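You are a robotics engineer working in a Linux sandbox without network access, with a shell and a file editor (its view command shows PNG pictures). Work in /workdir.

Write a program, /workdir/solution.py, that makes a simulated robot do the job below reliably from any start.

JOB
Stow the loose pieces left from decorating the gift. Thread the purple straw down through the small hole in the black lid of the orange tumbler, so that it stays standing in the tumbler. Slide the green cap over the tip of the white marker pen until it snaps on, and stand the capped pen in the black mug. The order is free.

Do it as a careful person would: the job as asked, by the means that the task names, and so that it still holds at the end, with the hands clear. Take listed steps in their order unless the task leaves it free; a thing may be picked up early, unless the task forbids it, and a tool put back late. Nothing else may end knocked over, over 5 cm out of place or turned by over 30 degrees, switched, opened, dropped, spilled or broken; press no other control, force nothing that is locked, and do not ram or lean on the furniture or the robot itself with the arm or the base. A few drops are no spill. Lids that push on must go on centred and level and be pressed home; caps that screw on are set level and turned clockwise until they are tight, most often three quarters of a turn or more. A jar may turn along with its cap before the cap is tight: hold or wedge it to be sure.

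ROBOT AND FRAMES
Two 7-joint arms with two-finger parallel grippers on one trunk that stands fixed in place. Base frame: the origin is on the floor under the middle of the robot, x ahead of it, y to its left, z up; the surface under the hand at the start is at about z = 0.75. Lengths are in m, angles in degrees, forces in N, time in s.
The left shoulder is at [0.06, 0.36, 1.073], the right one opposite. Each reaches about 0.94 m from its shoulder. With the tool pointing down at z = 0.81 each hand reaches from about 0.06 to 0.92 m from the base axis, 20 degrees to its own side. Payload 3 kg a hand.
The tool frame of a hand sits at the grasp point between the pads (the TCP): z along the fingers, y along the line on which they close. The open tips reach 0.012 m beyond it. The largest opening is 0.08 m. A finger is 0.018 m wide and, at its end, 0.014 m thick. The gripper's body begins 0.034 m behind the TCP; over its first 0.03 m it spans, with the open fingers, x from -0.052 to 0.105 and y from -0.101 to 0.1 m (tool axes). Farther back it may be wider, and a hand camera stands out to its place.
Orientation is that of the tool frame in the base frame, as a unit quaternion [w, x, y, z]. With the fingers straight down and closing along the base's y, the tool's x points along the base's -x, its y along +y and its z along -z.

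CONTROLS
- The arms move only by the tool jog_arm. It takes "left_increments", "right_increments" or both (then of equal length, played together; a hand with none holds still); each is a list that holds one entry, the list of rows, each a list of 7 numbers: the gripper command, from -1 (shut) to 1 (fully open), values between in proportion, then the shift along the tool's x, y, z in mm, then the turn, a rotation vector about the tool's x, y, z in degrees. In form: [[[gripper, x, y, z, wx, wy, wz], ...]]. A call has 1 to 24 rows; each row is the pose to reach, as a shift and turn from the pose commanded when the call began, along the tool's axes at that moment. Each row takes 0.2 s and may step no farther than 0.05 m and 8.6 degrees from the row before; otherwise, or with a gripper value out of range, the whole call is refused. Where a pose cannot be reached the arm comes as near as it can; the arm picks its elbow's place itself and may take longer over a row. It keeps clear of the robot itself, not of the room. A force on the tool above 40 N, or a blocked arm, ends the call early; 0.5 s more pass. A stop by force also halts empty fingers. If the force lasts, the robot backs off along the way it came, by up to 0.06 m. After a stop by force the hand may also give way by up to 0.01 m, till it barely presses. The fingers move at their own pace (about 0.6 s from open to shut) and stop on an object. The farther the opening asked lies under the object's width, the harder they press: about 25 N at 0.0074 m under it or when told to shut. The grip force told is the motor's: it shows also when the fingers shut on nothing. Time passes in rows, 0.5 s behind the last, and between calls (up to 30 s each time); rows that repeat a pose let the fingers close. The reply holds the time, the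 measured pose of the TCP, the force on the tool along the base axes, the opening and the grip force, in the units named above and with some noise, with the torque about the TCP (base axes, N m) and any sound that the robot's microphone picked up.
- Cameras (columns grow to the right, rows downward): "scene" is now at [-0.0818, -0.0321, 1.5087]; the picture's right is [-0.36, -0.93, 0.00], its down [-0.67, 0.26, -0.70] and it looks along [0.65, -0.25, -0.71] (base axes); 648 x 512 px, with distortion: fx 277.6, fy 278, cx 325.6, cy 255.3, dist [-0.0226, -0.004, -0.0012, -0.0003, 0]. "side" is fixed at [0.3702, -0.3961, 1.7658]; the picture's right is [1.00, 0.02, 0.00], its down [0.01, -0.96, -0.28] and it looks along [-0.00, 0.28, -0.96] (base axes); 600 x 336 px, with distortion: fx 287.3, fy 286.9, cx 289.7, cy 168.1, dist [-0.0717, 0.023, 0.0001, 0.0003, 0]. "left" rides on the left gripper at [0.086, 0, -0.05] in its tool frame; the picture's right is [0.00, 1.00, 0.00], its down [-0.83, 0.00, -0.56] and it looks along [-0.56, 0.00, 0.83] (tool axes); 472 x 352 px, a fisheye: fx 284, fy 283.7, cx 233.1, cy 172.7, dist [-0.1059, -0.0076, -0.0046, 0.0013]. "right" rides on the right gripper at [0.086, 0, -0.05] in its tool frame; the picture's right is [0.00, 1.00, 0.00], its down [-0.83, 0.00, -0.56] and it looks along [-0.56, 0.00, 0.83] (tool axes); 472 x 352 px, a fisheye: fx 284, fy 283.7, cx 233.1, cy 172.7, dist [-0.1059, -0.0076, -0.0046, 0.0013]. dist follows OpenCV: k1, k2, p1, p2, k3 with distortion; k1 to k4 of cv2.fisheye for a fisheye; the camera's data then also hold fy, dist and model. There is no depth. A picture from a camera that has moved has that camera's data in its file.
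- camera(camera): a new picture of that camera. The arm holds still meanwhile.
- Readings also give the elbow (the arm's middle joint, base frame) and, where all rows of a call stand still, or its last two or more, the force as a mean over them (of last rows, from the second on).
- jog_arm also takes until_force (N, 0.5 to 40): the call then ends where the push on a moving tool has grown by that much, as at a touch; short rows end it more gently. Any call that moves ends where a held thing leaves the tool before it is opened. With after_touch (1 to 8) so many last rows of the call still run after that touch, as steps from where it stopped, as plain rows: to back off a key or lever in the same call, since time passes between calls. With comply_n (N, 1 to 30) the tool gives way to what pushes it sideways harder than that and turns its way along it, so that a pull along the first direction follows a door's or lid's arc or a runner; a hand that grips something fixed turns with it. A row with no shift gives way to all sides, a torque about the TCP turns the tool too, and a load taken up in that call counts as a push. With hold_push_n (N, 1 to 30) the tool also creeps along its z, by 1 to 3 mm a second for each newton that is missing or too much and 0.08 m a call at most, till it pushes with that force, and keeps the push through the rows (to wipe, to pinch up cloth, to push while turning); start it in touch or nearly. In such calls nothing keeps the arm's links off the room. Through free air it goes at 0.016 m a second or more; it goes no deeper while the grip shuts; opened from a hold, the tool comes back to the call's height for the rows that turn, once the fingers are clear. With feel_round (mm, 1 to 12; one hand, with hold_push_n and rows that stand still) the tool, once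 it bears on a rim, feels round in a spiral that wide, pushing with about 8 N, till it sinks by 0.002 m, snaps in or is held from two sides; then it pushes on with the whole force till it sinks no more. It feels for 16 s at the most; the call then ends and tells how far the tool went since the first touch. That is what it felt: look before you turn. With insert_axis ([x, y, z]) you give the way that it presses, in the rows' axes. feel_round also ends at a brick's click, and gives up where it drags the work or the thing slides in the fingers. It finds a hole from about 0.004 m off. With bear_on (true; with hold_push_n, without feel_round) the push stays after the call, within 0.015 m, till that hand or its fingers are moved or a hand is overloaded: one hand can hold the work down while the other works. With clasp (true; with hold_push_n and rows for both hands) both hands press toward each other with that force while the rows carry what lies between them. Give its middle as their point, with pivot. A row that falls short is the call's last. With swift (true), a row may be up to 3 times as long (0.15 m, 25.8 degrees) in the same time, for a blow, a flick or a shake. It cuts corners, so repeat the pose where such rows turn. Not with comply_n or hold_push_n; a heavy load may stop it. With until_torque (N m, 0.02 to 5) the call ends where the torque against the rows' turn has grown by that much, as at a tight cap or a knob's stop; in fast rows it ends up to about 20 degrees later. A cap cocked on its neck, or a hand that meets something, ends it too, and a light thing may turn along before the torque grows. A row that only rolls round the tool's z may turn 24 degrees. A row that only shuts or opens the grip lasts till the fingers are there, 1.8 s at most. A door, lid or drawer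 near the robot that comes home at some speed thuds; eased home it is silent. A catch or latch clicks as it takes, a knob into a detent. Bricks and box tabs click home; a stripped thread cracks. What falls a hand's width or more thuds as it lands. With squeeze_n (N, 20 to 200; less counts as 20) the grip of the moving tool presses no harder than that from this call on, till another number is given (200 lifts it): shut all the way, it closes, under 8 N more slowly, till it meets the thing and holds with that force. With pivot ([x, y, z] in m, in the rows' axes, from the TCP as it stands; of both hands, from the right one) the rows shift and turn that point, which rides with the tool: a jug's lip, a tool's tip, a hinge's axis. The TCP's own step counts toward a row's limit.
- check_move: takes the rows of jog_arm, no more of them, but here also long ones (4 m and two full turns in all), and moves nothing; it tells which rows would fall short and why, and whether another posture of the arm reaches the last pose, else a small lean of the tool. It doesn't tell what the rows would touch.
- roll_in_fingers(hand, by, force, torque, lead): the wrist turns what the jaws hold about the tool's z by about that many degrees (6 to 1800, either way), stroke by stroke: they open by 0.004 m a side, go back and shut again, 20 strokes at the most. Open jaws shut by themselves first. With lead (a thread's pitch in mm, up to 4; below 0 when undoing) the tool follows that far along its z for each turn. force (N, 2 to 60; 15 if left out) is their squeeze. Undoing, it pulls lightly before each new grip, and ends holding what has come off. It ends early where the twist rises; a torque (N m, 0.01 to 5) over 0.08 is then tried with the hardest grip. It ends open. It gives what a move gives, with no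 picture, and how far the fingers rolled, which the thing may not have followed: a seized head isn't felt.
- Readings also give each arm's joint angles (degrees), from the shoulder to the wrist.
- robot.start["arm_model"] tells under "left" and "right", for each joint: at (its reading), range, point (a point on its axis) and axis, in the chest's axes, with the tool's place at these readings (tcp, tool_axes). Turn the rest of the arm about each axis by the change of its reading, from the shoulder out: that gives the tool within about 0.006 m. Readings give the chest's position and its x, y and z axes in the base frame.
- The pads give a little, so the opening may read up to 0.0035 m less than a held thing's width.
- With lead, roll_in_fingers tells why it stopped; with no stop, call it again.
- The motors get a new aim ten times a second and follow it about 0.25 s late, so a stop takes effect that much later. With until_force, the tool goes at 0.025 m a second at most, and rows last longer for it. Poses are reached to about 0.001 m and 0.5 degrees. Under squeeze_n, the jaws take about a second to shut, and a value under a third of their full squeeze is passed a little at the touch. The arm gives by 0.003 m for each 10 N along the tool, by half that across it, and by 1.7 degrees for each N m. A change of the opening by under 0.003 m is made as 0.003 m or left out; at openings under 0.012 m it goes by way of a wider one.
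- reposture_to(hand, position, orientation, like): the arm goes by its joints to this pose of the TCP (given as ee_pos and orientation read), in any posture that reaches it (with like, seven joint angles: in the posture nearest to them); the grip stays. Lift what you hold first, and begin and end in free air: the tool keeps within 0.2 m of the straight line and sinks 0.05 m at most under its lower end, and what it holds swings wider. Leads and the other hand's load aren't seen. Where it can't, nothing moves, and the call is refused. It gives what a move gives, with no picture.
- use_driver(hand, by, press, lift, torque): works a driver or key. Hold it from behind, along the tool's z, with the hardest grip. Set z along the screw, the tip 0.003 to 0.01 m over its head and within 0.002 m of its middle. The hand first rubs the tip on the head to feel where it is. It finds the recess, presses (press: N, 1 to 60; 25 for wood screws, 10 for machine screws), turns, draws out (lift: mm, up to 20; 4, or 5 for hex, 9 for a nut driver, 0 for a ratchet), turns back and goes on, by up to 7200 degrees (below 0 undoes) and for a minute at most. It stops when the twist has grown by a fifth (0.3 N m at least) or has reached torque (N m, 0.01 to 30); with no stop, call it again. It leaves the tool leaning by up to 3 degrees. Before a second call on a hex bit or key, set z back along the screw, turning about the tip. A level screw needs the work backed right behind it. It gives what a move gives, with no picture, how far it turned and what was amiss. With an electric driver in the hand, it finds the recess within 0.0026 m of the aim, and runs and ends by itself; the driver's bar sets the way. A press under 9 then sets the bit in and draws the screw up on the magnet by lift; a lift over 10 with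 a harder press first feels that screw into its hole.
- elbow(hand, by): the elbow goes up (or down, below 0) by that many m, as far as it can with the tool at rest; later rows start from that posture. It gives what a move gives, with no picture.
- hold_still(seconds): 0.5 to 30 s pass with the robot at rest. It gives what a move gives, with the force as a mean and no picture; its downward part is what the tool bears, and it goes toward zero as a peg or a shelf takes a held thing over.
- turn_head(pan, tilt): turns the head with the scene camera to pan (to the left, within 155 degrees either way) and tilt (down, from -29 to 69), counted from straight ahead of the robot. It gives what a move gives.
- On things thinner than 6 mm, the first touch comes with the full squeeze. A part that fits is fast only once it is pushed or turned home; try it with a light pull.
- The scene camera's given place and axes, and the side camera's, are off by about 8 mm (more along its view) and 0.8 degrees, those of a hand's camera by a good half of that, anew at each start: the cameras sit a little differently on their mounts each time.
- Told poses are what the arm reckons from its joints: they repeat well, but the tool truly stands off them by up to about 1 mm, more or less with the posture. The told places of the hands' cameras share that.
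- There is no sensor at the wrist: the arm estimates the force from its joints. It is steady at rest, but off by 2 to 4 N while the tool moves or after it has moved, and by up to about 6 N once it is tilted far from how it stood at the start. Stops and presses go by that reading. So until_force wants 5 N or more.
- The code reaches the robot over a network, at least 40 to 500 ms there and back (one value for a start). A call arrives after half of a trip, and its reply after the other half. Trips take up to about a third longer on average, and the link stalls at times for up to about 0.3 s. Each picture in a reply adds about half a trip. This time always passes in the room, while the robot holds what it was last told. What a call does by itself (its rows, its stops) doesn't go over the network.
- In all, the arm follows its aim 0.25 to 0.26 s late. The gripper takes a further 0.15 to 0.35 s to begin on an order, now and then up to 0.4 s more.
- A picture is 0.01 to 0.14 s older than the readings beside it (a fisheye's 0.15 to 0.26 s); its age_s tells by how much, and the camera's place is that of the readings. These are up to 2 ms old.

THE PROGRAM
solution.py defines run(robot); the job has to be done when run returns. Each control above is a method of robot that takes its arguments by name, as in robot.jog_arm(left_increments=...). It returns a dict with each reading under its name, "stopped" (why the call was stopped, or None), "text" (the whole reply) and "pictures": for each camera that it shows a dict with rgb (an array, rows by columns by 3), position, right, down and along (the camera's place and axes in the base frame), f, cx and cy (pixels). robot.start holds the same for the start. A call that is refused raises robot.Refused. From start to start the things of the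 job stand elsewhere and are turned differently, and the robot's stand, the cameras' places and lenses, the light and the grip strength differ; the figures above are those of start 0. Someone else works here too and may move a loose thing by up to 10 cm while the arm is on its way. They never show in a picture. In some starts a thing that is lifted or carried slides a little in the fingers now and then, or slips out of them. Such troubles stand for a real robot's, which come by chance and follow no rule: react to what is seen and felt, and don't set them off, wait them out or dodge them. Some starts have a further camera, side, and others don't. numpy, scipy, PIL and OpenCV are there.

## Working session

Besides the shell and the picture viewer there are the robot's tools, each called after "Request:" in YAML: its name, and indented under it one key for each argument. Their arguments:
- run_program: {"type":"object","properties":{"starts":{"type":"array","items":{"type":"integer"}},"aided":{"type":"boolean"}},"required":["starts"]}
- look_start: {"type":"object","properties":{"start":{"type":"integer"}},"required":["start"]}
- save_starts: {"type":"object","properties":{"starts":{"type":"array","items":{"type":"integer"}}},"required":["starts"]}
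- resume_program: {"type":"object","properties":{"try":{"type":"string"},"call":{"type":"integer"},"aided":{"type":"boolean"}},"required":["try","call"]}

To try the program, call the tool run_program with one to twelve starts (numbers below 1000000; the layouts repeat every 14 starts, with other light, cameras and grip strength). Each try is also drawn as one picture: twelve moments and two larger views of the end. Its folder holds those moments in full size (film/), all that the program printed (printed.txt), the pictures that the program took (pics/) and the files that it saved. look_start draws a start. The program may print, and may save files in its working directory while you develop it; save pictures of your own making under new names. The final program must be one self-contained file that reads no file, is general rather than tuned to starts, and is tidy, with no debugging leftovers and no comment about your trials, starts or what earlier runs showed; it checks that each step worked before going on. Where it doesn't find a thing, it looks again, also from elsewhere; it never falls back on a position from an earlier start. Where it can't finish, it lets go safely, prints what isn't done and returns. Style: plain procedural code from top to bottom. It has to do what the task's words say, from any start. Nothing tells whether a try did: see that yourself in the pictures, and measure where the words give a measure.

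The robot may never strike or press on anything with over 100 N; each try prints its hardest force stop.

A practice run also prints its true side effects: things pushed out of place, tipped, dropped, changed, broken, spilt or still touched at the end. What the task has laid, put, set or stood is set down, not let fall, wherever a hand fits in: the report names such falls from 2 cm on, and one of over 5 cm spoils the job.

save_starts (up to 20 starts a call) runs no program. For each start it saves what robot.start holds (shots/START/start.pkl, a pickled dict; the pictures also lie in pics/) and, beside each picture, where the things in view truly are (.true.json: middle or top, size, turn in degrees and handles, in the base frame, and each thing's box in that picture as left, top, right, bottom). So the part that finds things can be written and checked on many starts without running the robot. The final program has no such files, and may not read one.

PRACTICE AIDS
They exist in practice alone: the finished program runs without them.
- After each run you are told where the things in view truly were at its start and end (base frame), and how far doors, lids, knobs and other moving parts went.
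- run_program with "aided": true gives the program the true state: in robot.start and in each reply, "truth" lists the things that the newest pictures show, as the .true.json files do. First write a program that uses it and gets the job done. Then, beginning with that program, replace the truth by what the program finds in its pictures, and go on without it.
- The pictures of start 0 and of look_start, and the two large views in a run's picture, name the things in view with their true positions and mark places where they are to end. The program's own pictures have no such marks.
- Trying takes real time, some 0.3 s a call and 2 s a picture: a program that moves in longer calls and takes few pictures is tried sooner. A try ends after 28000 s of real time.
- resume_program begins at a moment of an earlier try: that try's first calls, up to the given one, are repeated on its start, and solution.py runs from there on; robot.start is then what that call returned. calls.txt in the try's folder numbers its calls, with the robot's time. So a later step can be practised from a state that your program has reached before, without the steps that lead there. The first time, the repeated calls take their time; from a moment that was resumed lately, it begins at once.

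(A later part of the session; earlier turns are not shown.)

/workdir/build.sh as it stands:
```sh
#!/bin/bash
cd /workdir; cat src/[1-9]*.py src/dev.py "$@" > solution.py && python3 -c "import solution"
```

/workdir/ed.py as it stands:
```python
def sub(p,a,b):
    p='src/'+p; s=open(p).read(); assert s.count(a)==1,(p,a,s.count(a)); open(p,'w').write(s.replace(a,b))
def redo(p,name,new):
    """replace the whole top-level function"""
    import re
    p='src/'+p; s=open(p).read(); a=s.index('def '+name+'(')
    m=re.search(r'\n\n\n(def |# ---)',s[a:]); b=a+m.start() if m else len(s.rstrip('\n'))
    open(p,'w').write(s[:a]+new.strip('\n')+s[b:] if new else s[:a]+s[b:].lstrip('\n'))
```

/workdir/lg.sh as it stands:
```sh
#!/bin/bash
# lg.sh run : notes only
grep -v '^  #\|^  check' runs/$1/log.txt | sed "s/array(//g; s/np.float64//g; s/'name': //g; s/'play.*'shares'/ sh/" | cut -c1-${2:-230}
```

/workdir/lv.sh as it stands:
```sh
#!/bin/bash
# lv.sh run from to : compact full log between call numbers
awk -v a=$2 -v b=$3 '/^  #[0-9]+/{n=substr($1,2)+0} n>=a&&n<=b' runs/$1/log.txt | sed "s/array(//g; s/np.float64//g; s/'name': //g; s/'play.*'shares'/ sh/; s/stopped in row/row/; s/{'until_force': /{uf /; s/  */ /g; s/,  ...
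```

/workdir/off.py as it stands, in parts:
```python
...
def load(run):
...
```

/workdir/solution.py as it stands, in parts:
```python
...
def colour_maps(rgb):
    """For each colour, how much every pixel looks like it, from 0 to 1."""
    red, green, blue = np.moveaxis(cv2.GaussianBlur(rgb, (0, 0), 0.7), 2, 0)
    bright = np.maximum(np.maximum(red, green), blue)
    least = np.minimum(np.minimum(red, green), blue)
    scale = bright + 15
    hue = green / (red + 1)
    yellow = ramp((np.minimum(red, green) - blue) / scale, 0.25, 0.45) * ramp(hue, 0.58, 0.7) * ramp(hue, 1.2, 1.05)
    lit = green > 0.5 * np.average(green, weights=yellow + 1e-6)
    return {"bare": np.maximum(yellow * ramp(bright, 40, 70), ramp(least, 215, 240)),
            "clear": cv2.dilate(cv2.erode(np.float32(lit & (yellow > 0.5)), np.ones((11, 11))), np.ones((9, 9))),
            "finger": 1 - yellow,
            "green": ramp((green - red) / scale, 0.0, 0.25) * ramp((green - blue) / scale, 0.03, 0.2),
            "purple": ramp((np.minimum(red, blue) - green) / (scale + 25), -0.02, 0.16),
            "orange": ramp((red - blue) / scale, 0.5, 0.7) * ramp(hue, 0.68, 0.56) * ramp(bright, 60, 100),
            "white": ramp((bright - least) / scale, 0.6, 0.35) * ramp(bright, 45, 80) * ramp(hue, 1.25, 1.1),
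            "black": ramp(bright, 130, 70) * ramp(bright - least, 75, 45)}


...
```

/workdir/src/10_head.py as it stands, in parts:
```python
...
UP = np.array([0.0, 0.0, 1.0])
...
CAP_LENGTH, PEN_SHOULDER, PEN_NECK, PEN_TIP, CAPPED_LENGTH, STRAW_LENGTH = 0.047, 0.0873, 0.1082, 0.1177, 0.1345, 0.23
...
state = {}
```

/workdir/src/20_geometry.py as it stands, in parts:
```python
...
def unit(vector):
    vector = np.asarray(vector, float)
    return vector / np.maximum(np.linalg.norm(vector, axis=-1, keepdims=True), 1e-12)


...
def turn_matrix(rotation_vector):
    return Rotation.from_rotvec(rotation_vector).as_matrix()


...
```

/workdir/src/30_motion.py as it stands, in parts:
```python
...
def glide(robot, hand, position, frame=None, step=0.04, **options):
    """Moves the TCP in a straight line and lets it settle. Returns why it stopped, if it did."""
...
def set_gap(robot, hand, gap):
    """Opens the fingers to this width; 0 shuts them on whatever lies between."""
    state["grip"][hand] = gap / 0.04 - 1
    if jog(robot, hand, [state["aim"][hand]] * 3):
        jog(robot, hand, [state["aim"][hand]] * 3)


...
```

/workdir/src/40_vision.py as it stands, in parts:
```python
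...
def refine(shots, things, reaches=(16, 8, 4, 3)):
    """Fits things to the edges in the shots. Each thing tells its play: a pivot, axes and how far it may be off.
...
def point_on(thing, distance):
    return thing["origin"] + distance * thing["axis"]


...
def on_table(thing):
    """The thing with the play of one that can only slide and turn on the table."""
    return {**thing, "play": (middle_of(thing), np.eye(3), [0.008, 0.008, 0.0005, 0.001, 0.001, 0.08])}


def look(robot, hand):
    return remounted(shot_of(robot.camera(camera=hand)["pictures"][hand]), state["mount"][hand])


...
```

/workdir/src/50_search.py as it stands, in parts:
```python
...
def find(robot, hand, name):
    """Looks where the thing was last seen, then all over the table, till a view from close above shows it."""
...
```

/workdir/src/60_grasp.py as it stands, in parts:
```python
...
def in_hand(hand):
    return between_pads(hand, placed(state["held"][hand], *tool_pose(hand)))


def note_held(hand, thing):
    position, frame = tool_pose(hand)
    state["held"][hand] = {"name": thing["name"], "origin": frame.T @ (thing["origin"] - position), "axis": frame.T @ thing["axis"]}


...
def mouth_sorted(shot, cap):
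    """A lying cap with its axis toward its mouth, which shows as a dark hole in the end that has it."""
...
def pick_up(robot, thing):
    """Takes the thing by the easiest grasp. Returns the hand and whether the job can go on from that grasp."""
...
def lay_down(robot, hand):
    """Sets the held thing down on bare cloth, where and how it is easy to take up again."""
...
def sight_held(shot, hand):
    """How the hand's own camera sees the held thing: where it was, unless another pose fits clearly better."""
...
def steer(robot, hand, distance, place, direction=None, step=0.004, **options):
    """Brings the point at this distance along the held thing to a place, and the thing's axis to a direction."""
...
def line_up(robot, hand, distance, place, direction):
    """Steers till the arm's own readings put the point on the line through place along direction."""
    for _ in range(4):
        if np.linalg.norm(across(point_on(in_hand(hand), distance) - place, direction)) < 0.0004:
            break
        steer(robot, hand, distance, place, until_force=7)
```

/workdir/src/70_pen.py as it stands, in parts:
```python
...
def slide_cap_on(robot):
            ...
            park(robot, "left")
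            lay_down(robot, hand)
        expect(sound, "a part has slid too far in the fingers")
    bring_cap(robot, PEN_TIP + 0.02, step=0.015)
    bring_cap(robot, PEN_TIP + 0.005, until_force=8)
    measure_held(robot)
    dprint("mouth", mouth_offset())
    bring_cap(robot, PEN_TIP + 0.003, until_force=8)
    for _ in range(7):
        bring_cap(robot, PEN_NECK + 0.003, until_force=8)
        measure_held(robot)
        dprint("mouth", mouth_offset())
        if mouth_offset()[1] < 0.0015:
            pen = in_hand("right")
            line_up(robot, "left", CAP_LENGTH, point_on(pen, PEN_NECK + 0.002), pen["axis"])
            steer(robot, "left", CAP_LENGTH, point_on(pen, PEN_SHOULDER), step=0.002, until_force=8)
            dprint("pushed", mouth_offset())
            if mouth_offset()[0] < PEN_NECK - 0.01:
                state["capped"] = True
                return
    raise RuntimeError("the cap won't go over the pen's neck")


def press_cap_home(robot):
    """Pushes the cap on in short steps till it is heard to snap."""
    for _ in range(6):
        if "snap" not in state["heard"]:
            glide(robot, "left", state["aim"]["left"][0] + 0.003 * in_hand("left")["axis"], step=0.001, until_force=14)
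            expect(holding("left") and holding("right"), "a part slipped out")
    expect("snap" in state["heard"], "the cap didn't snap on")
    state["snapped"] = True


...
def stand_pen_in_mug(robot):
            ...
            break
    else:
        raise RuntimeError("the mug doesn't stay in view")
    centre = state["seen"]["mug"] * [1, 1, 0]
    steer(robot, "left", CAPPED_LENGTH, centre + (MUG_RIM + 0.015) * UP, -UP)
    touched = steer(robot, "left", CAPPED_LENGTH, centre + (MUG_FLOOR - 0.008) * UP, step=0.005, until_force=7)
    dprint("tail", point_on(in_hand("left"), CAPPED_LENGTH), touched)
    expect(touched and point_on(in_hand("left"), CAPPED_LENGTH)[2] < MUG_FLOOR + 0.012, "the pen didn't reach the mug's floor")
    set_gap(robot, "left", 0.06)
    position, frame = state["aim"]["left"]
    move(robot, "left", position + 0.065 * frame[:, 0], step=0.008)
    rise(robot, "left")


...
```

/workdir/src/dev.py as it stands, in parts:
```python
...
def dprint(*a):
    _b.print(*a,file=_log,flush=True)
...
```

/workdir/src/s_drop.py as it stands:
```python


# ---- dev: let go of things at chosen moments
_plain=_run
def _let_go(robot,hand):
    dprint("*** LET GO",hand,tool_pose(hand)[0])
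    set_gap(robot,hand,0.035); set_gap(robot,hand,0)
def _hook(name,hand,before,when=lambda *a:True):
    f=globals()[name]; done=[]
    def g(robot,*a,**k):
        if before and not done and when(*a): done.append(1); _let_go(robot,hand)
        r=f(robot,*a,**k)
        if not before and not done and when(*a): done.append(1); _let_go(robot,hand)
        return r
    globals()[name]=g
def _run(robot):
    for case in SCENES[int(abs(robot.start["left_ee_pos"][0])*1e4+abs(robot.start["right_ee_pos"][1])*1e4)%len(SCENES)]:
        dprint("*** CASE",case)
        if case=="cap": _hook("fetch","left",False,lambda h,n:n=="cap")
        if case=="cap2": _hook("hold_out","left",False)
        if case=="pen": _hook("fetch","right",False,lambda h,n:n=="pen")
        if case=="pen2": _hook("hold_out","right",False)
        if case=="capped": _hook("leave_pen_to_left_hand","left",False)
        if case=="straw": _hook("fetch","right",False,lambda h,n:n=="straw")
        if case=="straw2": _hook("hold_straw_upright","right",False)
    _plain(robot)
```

```bash
cd /workdir && cp solution.py backup_015.py; for s in 33 40 41; do echo "=== $s"; ./lg.sh 015_start$s 130 | grep -v "^sight\|^held" | head -60; done; echo; grep -h "^closer\|^in mug\|^in tumb\|^mug\|^room" runs/015_start3[016789]/log.txt | sed 's/np.float32//g' | cut -c1-60 | sort | awk '{printf "%s | ", $0}'
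```

```text
=== 33
grasp cap left 11 24 [0.4159 0.2106 0.788 ] 165.0 0.16666666666666666 [21.7 25.8 21.6 11.   4.3 14.9 23.  25.9 23.7 14.6  6.3  0.2
closer [ 0.0008 -0.0007 -0.    ] [0.9565]
Setback: the left hand couldn't rise (the held thing left the tool)
grasp cap left 19 7 [0.4371 0.2159 0.7631] -152.4466223627956 17.734667270474482 [42.3 37.9 32.5 30.1 29.  31.3 36.1]
closer [ 0.0003 -0.0011 -0.0001] [0.9783]
mouth [84.4455 52.0222 40.5472 71.4473]
grasp cap right 1 7 [0.4374 0.2147 0.7631] -152.14793258200436 5.75743358652757 [10.1  5.8  7.7  6.7  7.1 11.9 21.4]
closer [-0.0001  0.0004 -0.0001] [0.9867]
grasp pen right 6 14 [0.4001 0.1542 0.7631] 90.94146218471285 0.9314216358582974 [3.4 4.2 1.7 2.5 1.4 2.2 0.9 1.7 1.2 2.  2.1 2.9 
closer [-0.0014  0.0017  0.0001] [0.9483]
room 0.02127143477451529
mouth ((0.12392545812163039), (0.0009362417410311683))
mouth ((0.11121216058966228), (0.0016604049590831249))
mouth ((0.11085137336583159), (0.0007511812906844486))
pushed ((0.08892611131900599), (0.0005165956838090301))
mug [0.5355 0.2429 0.845 ] 0.7366171347301174 {'capped pen', 'origin': [ 0.0008, -0.0006, -0.0105]), 'axis': [-0.0183, -0.0033,  0
tail [0.5349 0.2437 0.7584] the force on the tool changed by as much as was asked
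in mug [np.float32(1.0), np.float32(1.0)]
grasp straw left 39 2 [ 0.3542 -0.2485  0.7631] 72.9361032109052 6.000000000000001 [31.  31.5]
closer [0.0002 0.0003 0.    ] [0.8194]
lay {'straw', 'origin': [0.1153, 0.    , 0.0093]), 'axis': [-1.    , -0.    , -0.0024])} [ 0.412  -0.3     0.7631] 90.0 3.85335142
grasp straw right 1 2 [ 0.4137 -0.3948  0.7641] -90.20079547497599 0.18865718905576034 [13.4  0.2]
closer [-0.0001  0.0018  0.    ] [1.]
straw [ 0.4502 -0.032   0.9574] [ 0.0037 -0.0799  0.9968] [0.6562 0.6406] lid [ 0.4503 -0.0501  0.927 ] [0.802  0.9444] 0.88898149
straw [ 0.4498 -0.0494  0.9359] [-0.0075 -0.0044  1.    ] [0.7812 0.7656] lid [ 0.4504 -0.05    0.927 ] [0.9722 0.8165] 0.94765534
tip [-0.0004  0.0005  0.0036]
passes 0.000948177965049878 [-0.0001 -0.0001  0.    ] [0.7408] [0.8612]
passes -9.465604309939123e-05 [-0.0001 -0.0001  0.    ] [0.5407] [0.8387]
bottom [ 0.4509 -0.0503  0.754 ] 0.7493901109908011
in tumbler [np.float32(0.7368702), np.float32(0.74026185)]
=== 40
grasp cap left 12 24 [0.4128 0.1607 0.788 ] 180.0 0.0 [ 9.3 10.3  6.9  1.5  1.3  8.5 10.  11.6  9.2  5.7  4.6  0.2  0.   3.2  3.3 
closer [ 0.0018 -0.0007  0.    ] [0.8247]
grasp pen right 6 14 [0.3981 0.1049 0.7631] 90.44814836156142 0.890574860871646 [3.5 4.3 1.7 2.5 1.4 2.2 0.9 1.7 1.1 1.9 2.1 2.9 3
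closer [ 0.0012  0.0013 -0.0002] [0.9289]
room 0.020941229661545407
mouth ((0.12306692366446526), (0.0008833891171234957))
mouth ((0.11050700543119754), (0.0008276205798163243))
pushed ((0.10743063637313417), (0.0007325371421072357))
mouth ((0.11108718496090882), (0.0012041188311466171))
pushed ((0.10770311937965893), (0.00031945603387042754))
mouth ((0.11062961003846677), (0.0004025973954685881))
pushed ((0.10746337664478446), (0.0007803261225344515))
mouth ((0.11186248351891717), (0.0006533211185192857))
pushed ((0.08894421577887555), (0.00026135156283336645))
mug [0.5658 0.1688 0.8451] 0.6743589891837193 {'capped pen', 'origin': [-0.0014,  0.0002, -0.0094]), 'axis': [ 0.003 , -0.0026,  1
tail [0.566  0.1686 0.7575] the force on the tool changed by as much as was asked
in mug [np.float32(1.0), np.float32(1.0)]
grasp straw right 1 2 [ 0.4085 -0.5689  0.7641] -91.51702174094518 0.0 [0.3 0. ]
closer [ 0.0034  0.0009 -0.    ] [1.]
straw [ 0.4467 -0.0983  0.954 ] [ 0.0025 -0.0022  1.    ] [0.6719 0.7188] lid [ 0.4493 -0.0994  0.9265] [0.8308 0.9583] 0.94226053
straw [ 0.4494 -0.0995  0.9356] [ 0.0028 -0.0017  1.    ] [0.8125 0.7188] lid [ 0.4495 -0.0994  0.9265] [0.9722 0.8341] 0.93008353
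tip [-0.0002 -0.0003  0.0041]
passes 0.0002078233588863061 [-0.0011  0.001  -0.0001] [0.7344] [0.8335]
passes 0.0008912849072765398 [-0.0011  0.0009 -0.0001] [0.5228] [0.8373]
bottom [ 0.4496 -0.0993  0.7544] 0.7488174052710935
in tumbler [np.float32(0.7489683), np.float32(0.7456601)]
=== 41
grasp cap left 16 24 [0.3675 0.2105 0.788 ] -120.00000000000001 1.1338385312171244 [ 7.7  8.3  9.5  7.2  4.8  5.9 10.   9.2 11.1  
closer [-0.0006 -0.0006 -0.0001] [0.9783]
grasp pen right 6 14 [0.3495 0.1556 0.7631] 90.87200888832466 1.0 [3.4 4.2 1.6 2.4 6.8 8.8 1.  1.8 1.2 2.  2.2 3.  3.9 4.8]
closer [ 0.0002 -0.0005  0.    ] [0.9099]
room 0.023843841019457274
mouth ((0.12105795879734632), (0.0022651325548666513))
mouth ((0.11468011574271188), (0.002588361284692358))
mouth ((0.11138403790033573), (0.00030549803947897046))
pushed ((0.08896952221302866), (0.00038256882248134975))
mug [0.507  0.2699 0.845 ] 0.603886485158336 {'capped pen', 'origin': [ 0.0042, -0.0003, -0.0133]), 'axis': [-0.0247,  0.006 ,  0.
tail [0.5074 0.269  0.7616] the force on the tool changed by as much as was asked
in mug [np.float32(1.0), np.float32(0.9962474)]
grasp straw right 104 2 [ 0.4285 -0.4131  0.7631] -170.7816199330697 6.000000000000001 [31.   7.4]
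closer [0.0008 0.0005 0.    ] [0.8333]
lay {'straw', 'origin': [-0.115 ,  0.    ,  0.0085]), 'axis': [ 1.   , -0.   ,  0.002])} [ 0.414  -0.45    0.7631] -90.00000000000
grasp straw right 0 2 [ 0.4143 -0.3572  0.7641] 90.16962213770226 0.2436206914552208 [0.2 6. ]
closer [-0.0003 -0.0012  0.    ] [1.]
straw [ 0.4028 -0.0518  0.9566] [-0.0003  0.0031  1.    ] [0.6588 0.6724] lid [ 0.4012 -0.0515  0.9268] [0.8641 0.9306] 0.92789421
straw [ 0.4016 -0.052   0.9351] [ 0.0009 -0.0001  1.    ] [0.8146 0.8182] lid [ 0.4012 -0.0515  0.9269] [0.9306 0.8797] 0.89043097
tip [0.0001 0.0002 0.0039]
passes -0.0006420403890327848 [ 0.001   0.0009 -0.0001] [0.8523] [0.8885]
passes 0.0005281215116941056 [ 0.001   0.0009 -0.0001] [0.5379] [0.9201]
bottom [ 0.4019 -0.0508  0.7538] 0.7495710476009564
in tumbler [np.float32(0.7066563), np.float32(0.704354)]

closer [ 0.0001 -0.0001  0.    ] [0.9483] | closer [ 0.0002  0.0006 -0.0001] [0.8478] | closer [ 0.0006 -0.0008 -0.    ] [1.] | closer [ 0.0007  0.0009 -0.    ] [0.9242] | closer [ 0.0007 -0.      0.    ] [0.8991] | closer [ 0.0007 -0.0001  0.    ] [0.9394] | closer [ 0.0008 -0.0003 -0.    ] [0.9556] | closer [ 0.0009  0.0013 -0.0001] [1.] | closer [ 0.001   0.0017 -0.    ] [0.8333] | closer [ 0.0011  0.0015 -0.0002] [0.9489] | closer [ 0.0012  0.0001 -0.0001] [1.] | closer [ 0.0019  0.0019 -0.    ] [1.] | closer [-0.0003 -0.0004 -0.    ] [0.9565] | closer [-0.0004  0.0011 -0.0002] [0.9483] | closer [-0.0005  0.0002 -0.    ] [0.9329] | closer [-0.0022  0.0031  0.    ] [1.] | closer [-0.0026 -0.0007  0.0001] [0.9483] | closer [0.     0.0019 0.    ] [0.9861] | closer [0.0003 0.0012 0.    ] [0.9558] | closer [0.0031 0.0008 0.0001] [0.9303] | in mug [(0.9972357), (1.0)] | in mug [(1.0), (1.0)] | in mug [(1.0), (1.0)] | in mug [(1.0), (1.0)] |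 in mug [(1.0), (1.0)] | in mug [(1.0), (1.0)] | in tumbler [(0.7304722), (0.7324813)] | in tumbler [(0.7384888), (0.74108887)] | in tumbler [(0.7436685), (0.7427437)] | in tumbler [(0.745987), (0.7475049)] | in tumbler [(0.7484691), (0.7420137)] | in tumbler [(0.7498853), (0.74728674)] | mug [0.5384 0.1778 0.845 ] 0.609860741175138 {'name': 'cappe | mug [0.5426 0.1321 0.845 ] 0.7179841261643629 {'name': 'capp | mug [0.5428 0.2928 0.845 ] 0.5403164258370032 {'name': 'capp | mug [0.5588 0.2256 0.8451] 0.7293429126457928 {'name': 'capp | mug [0.5659 0.2564 0.8449] 0.6084019069913709 {'name': 'capp | mug [0.577  0.1774 0.8452] 0.46551566628309393 {'name': 'cap | room 0.014552380450711527 | room 0.019316600232946263 | room 0.020882260796086488 | room 0.023528395180197142 | room 0.026682352913335566 | room 0.02875805338033907 | 
```

```bash
cd /workdir && cat t13.py; grep -n "pushed" runs/015_start40/log.txt | cut -c1-20; ./lv.sh 015_start40 42 72 200 | grep -v "^sight" | cut -c1-200
```

```text
exec(open('off.py').read())
import sys
D=load(sys.argv[1])
for k,d in D.items():
    if not int(sys.argv[2])<=k<=int(sys.argv[3]): continue
    out=[]
    for h,n in (('left','marker cap'),('right','marker pen')):
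        p,f=pose_of(d,h); t=d['truth'][n]; c=np.array(t['centre'])
        out.append(f"{h} {np.round(1000*f.T@(c-p),1)} tilt {t['tilt']} gap {finger_gap(h)}")
    print(k,d['hand'],out)
69:pushed (np.float6
80:pushed (np.float6
93:pushed (np.float6
107:pushed (np.float
 #42 76.2 l 2 [0.4248,0.19,1.0337] F [4.3,2.3,2.6] gap 0.0174 [ 17 -24 -6 154 53 55 -23] {uf 8} 
 #43 77.6 l 4 [0.4247,0.1824,1.0267] F [2.2,3.8,1.8] gap 0.0174 [ 18 -23 -6 155 54 54 -24] {uf 8} 
 #44 camera left idx 46 [('traw',[0.413,-0.474,0.754],89.0,0),(' pen',[0.428,0.12,0.963],-67.0,45),(' cap',[0.427,0.172,1.016],-90.0,44)]
 #45 camera right idx 47 [('traw',[0.413,-0.474,0.754],89.0,0),(' pen',[0.428,0.12,0.963],-67.0,45),(' cap',[0.427,0.172,1.016],-90.0,44)]
held left {'cap','origin': [-0.0023,-0.0009,-0.0097]),'axis': [-0.0147,-0.0037,0.9999])} [0.8663 0.5 ]
held right {'pen','origin': [-0.0349,-0.0003,0.0052]),'axis': [ 0.9998,-0.0001,-0.0204])} [0.3029 0.4517]
mouth ((0.11050700543119754),(0.0008276205798163243))
 #46 80.8 l 2 [0.4256,0.1821,1.0267] F [1.1,3.5,1.4] gap 0.0174 [ 18 -23 -6 154 54 54 -24] {uf 7} 
 #47 82.6 l 13 [0.4267,0.1783,1.0231] F [3.6,3.2,0.8] gap 0.0174 [ 18 -22 -5 154 55 53 -24] {uf 8} {'stopped': 'row 6 (left hand): the force on the tool changed '}
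pushed ((0.10743063637313417),(0.0007325371421072357))
 #48 83.6 l 2 [0.4254,0.1813,1.0255] F [3.1,2.9,1.9] gap 0.0174 [ 18 -22 -5 154 54 54 -24] {uf 8} 
 #49 camera left idx 51 [('traw',[0.413,-0.474,0.754],89.0,0),(' pen',[0.428,0.118,0.961],-67.0,45),(' cap',[0.428,0.171,1.015],-90.0,44)]
 #50 camera right idx 52 [('traw',[0.413,-0.474,0.754],89.0,0),(' pen',[0.428,0.118,0.961],-67.0,45),(' cap',[0.428,0.171,1.015],-90.0,44)]
held left {'cap','origin': [-0.0026,-0.0007,-0.0096]),'axis': [-0.0053,-0.0059,1. ])} [0.9313 0.5 ]
held right {'pen','origin': [-0.0351,-0.0004,0.0053]),'axis': [ 0.9998,0.0017,-0.0215])} [0.3077 0.4684]
mouth ((0.11108718496090882),(0.0012041188311466171))
 #51 87.0 l 2 [0.4267,0.1807,1.0245] F [1.8,3.1,3.0] gap 0.0174 [ 18 -22 -5 154 54 54 -24] {uf 7} 
 #52 88.8 l 13 [0.4267,0.1766,1.0216] F [1.3,3.0,3.9] gap 0.0174 [ 18 -22 -5 154 55 53 -24] {uf 8} {'stopped': 'row 6 (left hand): the force on the tool changed '}
pushed ((0.10770311937965893),(0.00031945603387042754))
 #53 89.9 l 2 [0.4258,0.1786,1.0237] F [2.5,2.1,1.5] gap 0.0174 [ 18 -23 -5 155 56 52 -24] {uf 8} 
 #54 camera left idx 56 [('traw',[0.413,-0.474,0.754],89.0,0),(' pen',[0.429,0.116,0.959],-67.0,45),(' cap',[0.428,0.169,1.013],-90.0,44)]
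 #55 camera right idx 57 [('traw',[0.413,-0.474,0.754],89.0,0),(' pen',[0.429,0.116,0.959],-67.0,45),(' cap',[0.428,0.169,1.013],-90.0,44)]
held left {'cap','origin': [-0.0023,-0.0006,-0.0097]),'axis': [-0.0164,-0.0063,0.9998])} [0.9023 0.5 ]
held right {'pen','origin': [-0.0348,-0.0004,0.005 ]),'axis': [ 0.9999,0.0024,-0.017 ])} [0.3298 0.4554]
mouth ((0.11062961003846677),(0.0004025973954685881))
 #56 92.7 l 2 [0.4267,0.1784,1.0236] F [0.5,2.4,2.0] gap 0.0174 [ 18 -22 -5 155 56 52 -24] {uf 7} 
 #57 93.7 l 2 [0.4257,0.1789,1.0227] F [1.2,2.7,2.4] gap 0.0174 [ 18 -22 -5 155 56 52 -24] {uf 7} 
 #58 94.8 l 2 [0.4265,0.1785,1.0237] F [1.3,1.9,2.8] gap 0.0174 [ 18 -22 -5 155 56 52 -24] {uf 7} 
 #59 96.6 l 13 [0.4264,0.1746,1.0192] F [1.2,2.5,2.1] gap 0.0174 [ 19 -22 -5 155 56 52 -25] {uf 8} {'stopped': 'row 6 (left hand): the force on the tool changed '}
pushed ((0.10746337664478446),(0.0007803261225344515))
 #60 97.9 l 3 [0.4277,0.1775,1.0223] F [2.5,1.1,2.9] gap 0.0174 [ 18 -22 -6 154 55 53 -25] {uf 8} 
 #61 camera left idx 63 [('traw',[0.413,-0.474,0.754],89.0,0),(' pen',[0.43,0.114,0.957],-67.0,46),(' cap',[0.43,0.167,1.012],-90.0,44)]
 #62 camera right idx 64 [('traw',[0.413,-0.474,0.754],89.0,0),(' pen',[0.43,0.114,0.957],-67.0,46),(' cap',[0.43,0.167,1.012],-90.0,44)]
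held left {'cap','origin': [-0.0029,-0.0006,-0.0097]),'axis': [-0.0023,-0.0107,0.9999])} [0.8939 0.4333]
held right {'pen','origin': [-0.0351,-0.0003,0.0052]),'axis': [ 0.9999,0.0018,-0.0157])} [0.3192 0.4555]
mouth ((0.11186248351891717),(0.0006533211185192857))
 #63 101.2 l 2 [0.4272,0.1764,1.02] F [1.9,3.3,3.6] gap 0.0174 [ 18 -21 -5 154 56 53 -25] {uf 7} 
 #64 102.3 l 2 [0.4287,0.177,1.0214] F [3.1,1.2,2.9] gap 0.0174 [ 18 -21 -6 154 56 53 -25] {uf 7} 
 #65 103.3 l 2 [0.4271,0.1764,1.0202] F [2.7,1.8,2.6] gap 0.0174 [ 18 -21 -5 154 56 53 -25] {uf 7} 
 #66 104.4 l 2 [0.4286,0.177,1.0203] F [2.8,1.4,2.3] gap 0.0174 [ 18 -21 -6 154 56 53 -25] {uf 7} 
 #67 107.7 l 13 [0.4276,0.1612,1.0054] F [2.5,3.6,4.1] gap 0.0174 [ 20 -19 -4 154 59 50 -27] {uf 8} 
pushed ((0.08894421577887555),(0.00026135156283336645))
 #68 109.1 l 4 [0.4275,0.1605,1.0044] F [3.1,4.9,5.1] gap 0.0174 [ 20 -19 -4 154 59 50 -27] {uf 14} 
 #69 110.8 l 5 [0.4274,0.1592,1.0033] F [2.2,8.9,6.3] gap 0.0174 [ 20 -18 -4 154 60 50 -27] {uf 14} {'heard': 'snap'}
 #70 112.4 r 3 [0.4294,0.0945,0.9448] F [0.6,-0.8,1.7] gap 0.0406 [108 22 -63 130 96 43 64] 
 #71 114.5 r 7 [0.4289,0.0454,0.9948] F [0.4,-0.6,1.4] gap 0.0406 [117 -2 -72 138 75 29 71] 
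 #72 118.1 r 15 [0.446,-0.4208,0.99] F [1.2,0.2,0.8] gap 0.0406 [ 46 -35 -56 152 -35 56 18] 
```

```bash
cd /workdir && for r in runs/0{07,08,09,10,12,15}_*; do [ -f $r/log.txt ] && echo -n "$(basename $r):$(grep -c '^pushed' $r/log.txt)/$(grep -c '^mouth (' $r/log.txt)/$(grep -c '^tip' $r/log.txt)/$(grep -c '^straw ' $r/log.txt) "; done; echo; grep -h "^held right {'name': 'pen'" runs/015*/log.txt | sed 's/.*} //' | awk '{printf "%s %s| ",$1,$2}' | cut -c1-900
```

```text
007_start3:0/0/0/0 007_start4:0/0/0/0 007_start5:0/0/0/0 007_start7:0/0/0/0 008_start14:0/0/0/1 008_start15:0/0/0/1 008_start16:0/0/0/1 008_start20:0/0/0/1 008_start22:0/0/0/1 008_start23:0/0/0/1 008_start24:0/0/0/1 008_start25:0/0/0/1 009_start2:0/0/1/2 009_start3:1/2/1/2 010_start0:1/3/1/2 010_start1:1/3/1/2 010_start10:0/0/1/2 010_start2:0/0/0/0 010_start4:6/11/1/2 010_start6:1/3/1/2 010_start7:1/2/1/2 010_start9:1/2/1/2 012_start10:0/0/1/2 012_start2:1/2/0/1 012_start4:1/2/1/3 012_start7:1/2/1/2 015_start30:1/2/1/2 015_start31:1/2/1/2 015_start33:1/3/1/2 015_start36:1/2/1/2 015_start37:1/2/1/2 015_start38:1/2/1/2 015_start39:1/2/1/2 015_start40:4/5/1/2 015_start41:1/3/1/2 
[0.4852 0.5845]| [0.383 0.5883]| [0.3085 0.5139]| [0.5374 0.6019]| [0.4149 0.5894]| [0.3511 0.4553]| [0.5038 0.647| [0.4574 0.643| [0.3511 0.4878]| [0.3123 0.48| [0.5062 0.615| [0.3936 0.6107]| [0.3367 0.4625]| [0.5171 0.6353]| [0.4692 0.6257]| [0.3298 0.4921]| [0.4894 0.504| [0.4271 0.5231]| [0.315 0.4319]| [0.4445 0.5998]| [0.389 0.5845]| [0.2513 0.4312]| [0.5065 0.611| [0.4279 0.5325]| [0.3029 0.4517]| [0.3077 0.4684]| [0.3298 0.4554]| [0.3192 0.4555]| [0.4681 0.6091]| [0.4255 0.6409]| [0.3085 0.6012]| [0.3191 0.5547]| 
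```

```bash
cd /workdir && cat > moved.py <<'E'
import glob,pickle,sys,numpy as np
for f in sorted(glob.glob(f'runs/{sys.argv[1]}/calls.pkl')):
    try: calls=pickle.load(open(f,'rb'))
    except Exception as e: continue
    last={}; gripped=False; out=[]
    for i,(n,kw,r) in enumerate(calls):
        for t in (r.get('truth') or []) if n in('camera','start') else []:
            nm=t['name']
            if nm not in('straw','marker pen','marker cap','mug','halloween tumbler'): continue
            c=np.array(t.get('centre',t.get('top')))
            if 'centre' not in t: continue
            if nm in last and last[nm][2] is not None and np.linalg.norm(c-last[nm][1])>0.008 and abs(c[2]-last[nm][1][2])<0.003 and c[2]<0.84:
                held=any(calls[k][0]=='jog_arm' and any(0.003<calls[k][2][h+'_finger_gap']<0.02 and np.linalg.norm(np.array(calls[k][2][h+'_ee_pos'])-last[nm][1])<0.13 for h in('left','right')) for k in range(last[nm][0],i))
                if not held: out.append(f"{nm} {last[nm][0]}->{i} {np.round(c-last[nm][1],3)[:2]}")
            last[nm]=(i,c,1)
    if out: print(f[5:-10],out)
E
python3 moved.py '0*'; ls runs | wc -l
```

```text
012_start10 ['marker pen 51->65 [ 0.051 -0.039]']
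47
```

```bash
cd /workdir && sed -i "s/            if nm not in('straw'.*/            if nm.startswith(('wrapped','wooden')): continue/; s/ and c\[2\]<0.84//" moved.py && python3 moved.py '0*' | cut -c1-250; python3 - <<'E'
import pickle
c=pickle.load(open('/workdir/runs/015_start33/calls.pkl','rb'))
print([ (t['name'],[k for k in t if k!='name']) for t in c[0][2]['truth']][:4])
E
cat runs/015_start33/printed.txt
```

```text
012_start10 ['marker pen 51->65 [ 0.051 -0.039]']
012_start4 ['marker cap 46->48 [ 0.001 -0.3  ]']
012_start7 ['marker pen 50->52 [0.    0.302]', 'marker cap 99->101 [-0.002 -0.3  ]']
[('straw', ['centre', 'size', 'yaw', 'tilt', 'foot_top_z']), ('straw hole', ['top', 'size', 'yaw']), ('marker pen', ['centre', 'size', 'yaw', 'tilt', 'foot_top_z']), ('mug', ['top', 'size', 'yaw'])]
Setback: the left hand couldn't rise (the held thing left the tool)
```

```bash
cd /workdir && cat > slips.py <<'E'
import glob,pickle,sys,numpy as np
tot=0
for f in sorted(glob.glob(f'runs/{sys.argv[1]}/calls.pkl')):
    try: calls=pickle.load(open(f,'rb'))
    except Exception as e: continue
    for h in('left','right'):
        t0=None; cmd=1; last=None
        for n,kw,r in calls:
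            if h+'_finger_gap' not in r: continue
            if h+'_increments' in kw and n=='jog_arm': cmd=kw[h+'_increments'][0][-1][0]
            g=r[h+'_finger_gap']
            if cmd==-1 and g>0.003 and t0 is None: t0=r['clock']; g0=g; tot+=1
            elif t0 is not None and cmd!=-1: t0=None
            elif t0 is not None and g<0.002:
                print(f[5:-10],h,'gap',g0,'lost between',round(last-t0,1),'and',round(r['clock']-t0,1),'s at',r[h+'_ee_pos']); t0=None
            last=r['clock']
print(tot,'grasps')
E
python3 slips.py '0*'
```

```text
007_start4 right gap 0.0154 lost between 0.0 and 2.0 s at [0.3491, 0.2083, 0.87]
010_start2 left gap 0.0174 lost between 55.0 and 56.7 s at [0.4091, 0.6003, 1.0302]
012_start4 left gap 0.0062 lost between 14.6 and 17.8 s at [0.3552, -0.2008, 0.7984]
012_start4 right gap 0.0154 lost between 0.0 and 2.7 s at [0.3492, 0.2077, 0.9748]
012_start7 right gap 0.0154 lost between 0.0 and 2.8 s at [0.4129, -0.2498, 0.9881]
015_start33 left gap 0.0171 lost between 0.0 and 1.3 s at [0.4162, 0.2103, 0.868]
111 grasps
```

```bash
cd /workdir && grep -n "camera" runs/015_start33/log.txt | sed -n 12,26p | cut -c1-60; cat mont.py crop.py | head -50
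```

```text
40:  #36 camera right idx 37 [('traw', [0.354, -0.248, 0.754
43:  #39 camera left idx 40 [('traw', [0.354, -0.248, 0.754]
48:  #42 camera left idx 44 [('traw', [0.354, -0.248, 0.754]
57:  #47 camera right idx 50 [('traw', [0.354, -0.248, 0.754
67:  #56 camera left idx 59 [('traw', [0.354, -0.248, 0.754]
68:  #57 camera right idx 60 [('traw', [0.354, -0.248, 0.754
72:  #59 camera left idx 62 [('traw', [0.354, -0.248, 0.754]
73:  #60 camera right idx 63 [('traw', [0.354, -0.248, 0.754
77:  #62 camera left idx 65 [('traw', [0.354, -0.248, 0.754]
78:  #63 camera right idx 66 [('traw', [0.354, -0.248, 0.754
90:  #73 camera right idx 76 [('traw', [0.354, -0.248, 0.754
95:  #76 camera right idx 80 [('traw', [0.354, -0.248, 0.754
104:  #84 camera left idx 88 [('traw', [0.354, -0.248, 0.754
105:  #85 camera right idx 89 [('traw', [0.354, -0.248, 0.75
113:  #88 camera left idx 92 [('traw', [0.354, -0.248, 0.754
import sys,pickle,cv2,numpy as np
# usage: mont.py cols scale run:tag|idx,...  
cols=int(sys.argv[1]); sc=float(sys.argv[2]); ims=[]
for a in sys.argv[3:]:
    d,names=a.split(':'); 
    for n in names.split(','):
        if n.startswith('f') and n[1:].isdigit():
            import glob; im=cv2.imread(sorted(glob.glob(f'runs/{d}/film/*'))[int(n[1:])])
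        elif n.startswith('p') and n[1:].isdigit():
            import glob; im=cv2.imread(glob.glob(f'runs/{d}/pics/{int(n[1:]):03d}_*.png')[0])
        else:
            C=pickle.load(open(f'runs/{d}/calls.pkl','rb'))
            r=C[int(n)][2] if n.isdigit() else [c[2] for c in C if c[2].get('tag')==n][0]
            im=list(r['pictures'].values())[0]['rgb'][:,:,::-1]
        im=cv2.resize(im,(int(472*sc),int(352*sc)),interpolation=cv2.INTER_CUBIC).copy()
        cv2.putText(im,d[-4:]+' '+n,(5,15),0,0.5,(255,255,255),1); ims.append(im)
while len(ims)%cols: ims.append(np.zeros_like(ims[0]))
cv2.imwrite('v/m.png',np.vstack([np.hstack(ims[i:i+cols]) for i in range(0,len(ims),cols)]))
import sys,pickle,cv2,numpy as np
# crop.py cols scale gamma run:tag:x0,y0,w,h ...
cols=int(sys.argv[1]); sc=float(sys.argv[2]); g=float(sys.argv[3]); ims=[]
for a in sys.argv[4:]:
    d,n,b=a.split(':'); x,y,w,h=map(int,b.split(','))
    C=pickle.load(open(f'runs/{d}/calls.pkl','rb'))
    r=C[int(n)][2] if n.isdigit() else [c[2] for c in C if c[2].get('tag')==n][0]
    im=list(r['pictures'].values())[0]['rgb'][y:y+h,x:x+w,::-1]
    im=(255*(im/255)**g).astype('uint8')
    ims.append(cv2.resize(im,None,fx=sc,fy=sc,interpolation=cv2.INTER_CUBIC))
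while len(ims)%cols: ims.append(np.zeros_like(ims[0]))
cv2.imwrite('v/m.png',np.vstack([np.hstack(ims[i:i+cols]) for i in range(0,len(ims),cols)]))
```

```bash
cd /workdir && python3 mont.py 3 0.9 015_start33:44,50,60,59,65,66
```

```text
(no output)
```

View /workdir/v/m.png

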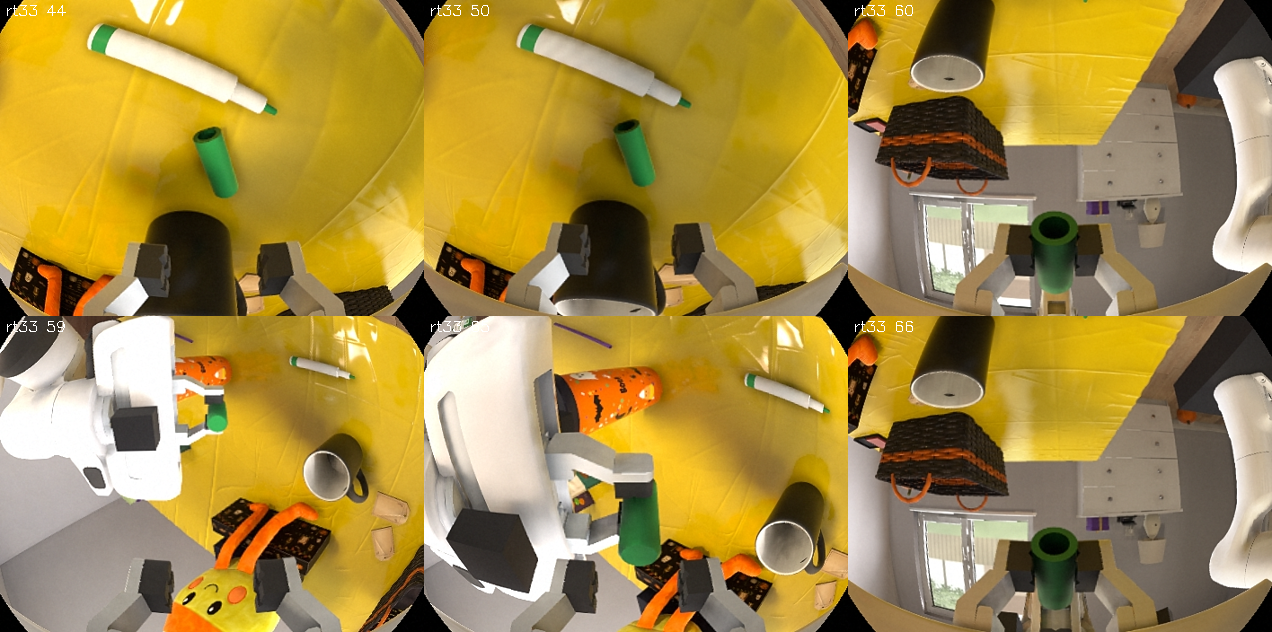

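```bash
cd /workdir && cat > /tmp/e3.py <<'E'
import sys; sys.path.insert(0,'/workdir')
from ed import *
redo('60_grasp.py','fetch','''
def mouth_is_forward(robot):
    """Checks from close by which way round the right hand has the cap."""
    shot = look(robot, "right")
    sight_held(shot, "right")
    note_held("right", mouth_sorted(shot, in_hand("right")))
    return state["held"]["right"]["axis"][0] > 0


def fetch(robot, hand, name):
    """Gets the named thing into a grasp that the job can go on from, by way of a better place if need be."""
    for _ in range(4):
        taker, ready = pick_up(robot, find(robot, hand, name))
        if ready and (name != "cap" or taker == "left" or mouth_is_forward(robot)):
            return
        lay_down(robot, taker)
    raise RuntimeError(f"the {name} can't be gripped as it has to be")
''')
sub('70_pen.py','''    for _ in range(7):
        bring_cap''','''    for trial in range(9):
        bring_cap''')
sub('70_pen.py','''            line_up(robot, "left", CAP_LENGTH, point_on(pen, PEN_NECK + 0.002), pen["axis"])
            steer(robot, "left", CAP_LENGTH, point_on(pen, PEN_SHOULDER), step=0.002, until_force=8)
''','''            aside = 0.0007 * (trial > 2) * turn_matrix(2.4 * trial * pen["axis"]) @ unit(np.cross(UP, pen["axis"]))
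            line_up(robot, "left", CAP_LENGTH, point_on(pen, PEN_NECK + 0.002) + aside, pen["axis"])
            steer(robot, "left", CAP_LENGTH, point_on(pen, PEN_SHOULDER) + aside, step=0.002, until_force=8)
''')
sub('70_pen.py','''    for _ in range(6):
        if "snap" not in state["heard"]:
            glide(robot, "left", state["aim"]["left"][0] + 0.003 * in_hand("left")["axis"], step=0.001, until_force=14)''',
'''    for force in (14, 14, 14, 18, 22, 26, 30):
        if "snap" not in state["heard"]:
            glide(robot, "left", state["aim"]["left"][0] + 0.003 * in_hand("left")["axis"], step=0.001, until_force=force)''')
sub('70_pen.py','''    set_gap(robot, "left", 0.06)
''','''    mug, = refine([look(robot, "left")], [on_table({"name": "mug", "origin": state["seen"]["mug"], "axis": UP})], (12, 6, 3))
    dprint("around", mug["shares"], mug["origin"] - state["seen"]["mug"])
    set_gap(robot, "left", 0.06)
''')
E
python3 /tmp/e3.py; cat > src/s_case.py <<'E'
SCENES=[["cap2"],["pen2"],["cap","straw2"],["capped","straw"]]
E
./build.sh src/s_drop.py src/s_case.py; python3 - <<'E'
import pickle
for s in range(20):
    st=pickle.load(open(f'/workdir/shots/{s}/start.pkl','rb'))
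    print(s,int(abs(st["left_ee_pos"][0])*1e4+abs(st["right_ee_pos"][1])*1e4)%4,end=' | ')
E
```

```text
0 3 | 1 1 | 2 1 | 3 3 | 4 1 | 5 0 | 6 1 | 7 0 | 8 2 | 9 3 | 10 2 | 11 2 | 12 0 | 13 2 | 14 3 | 15 0 | 16 3 | 17 0 | 18 0 | 19 0 | 
```

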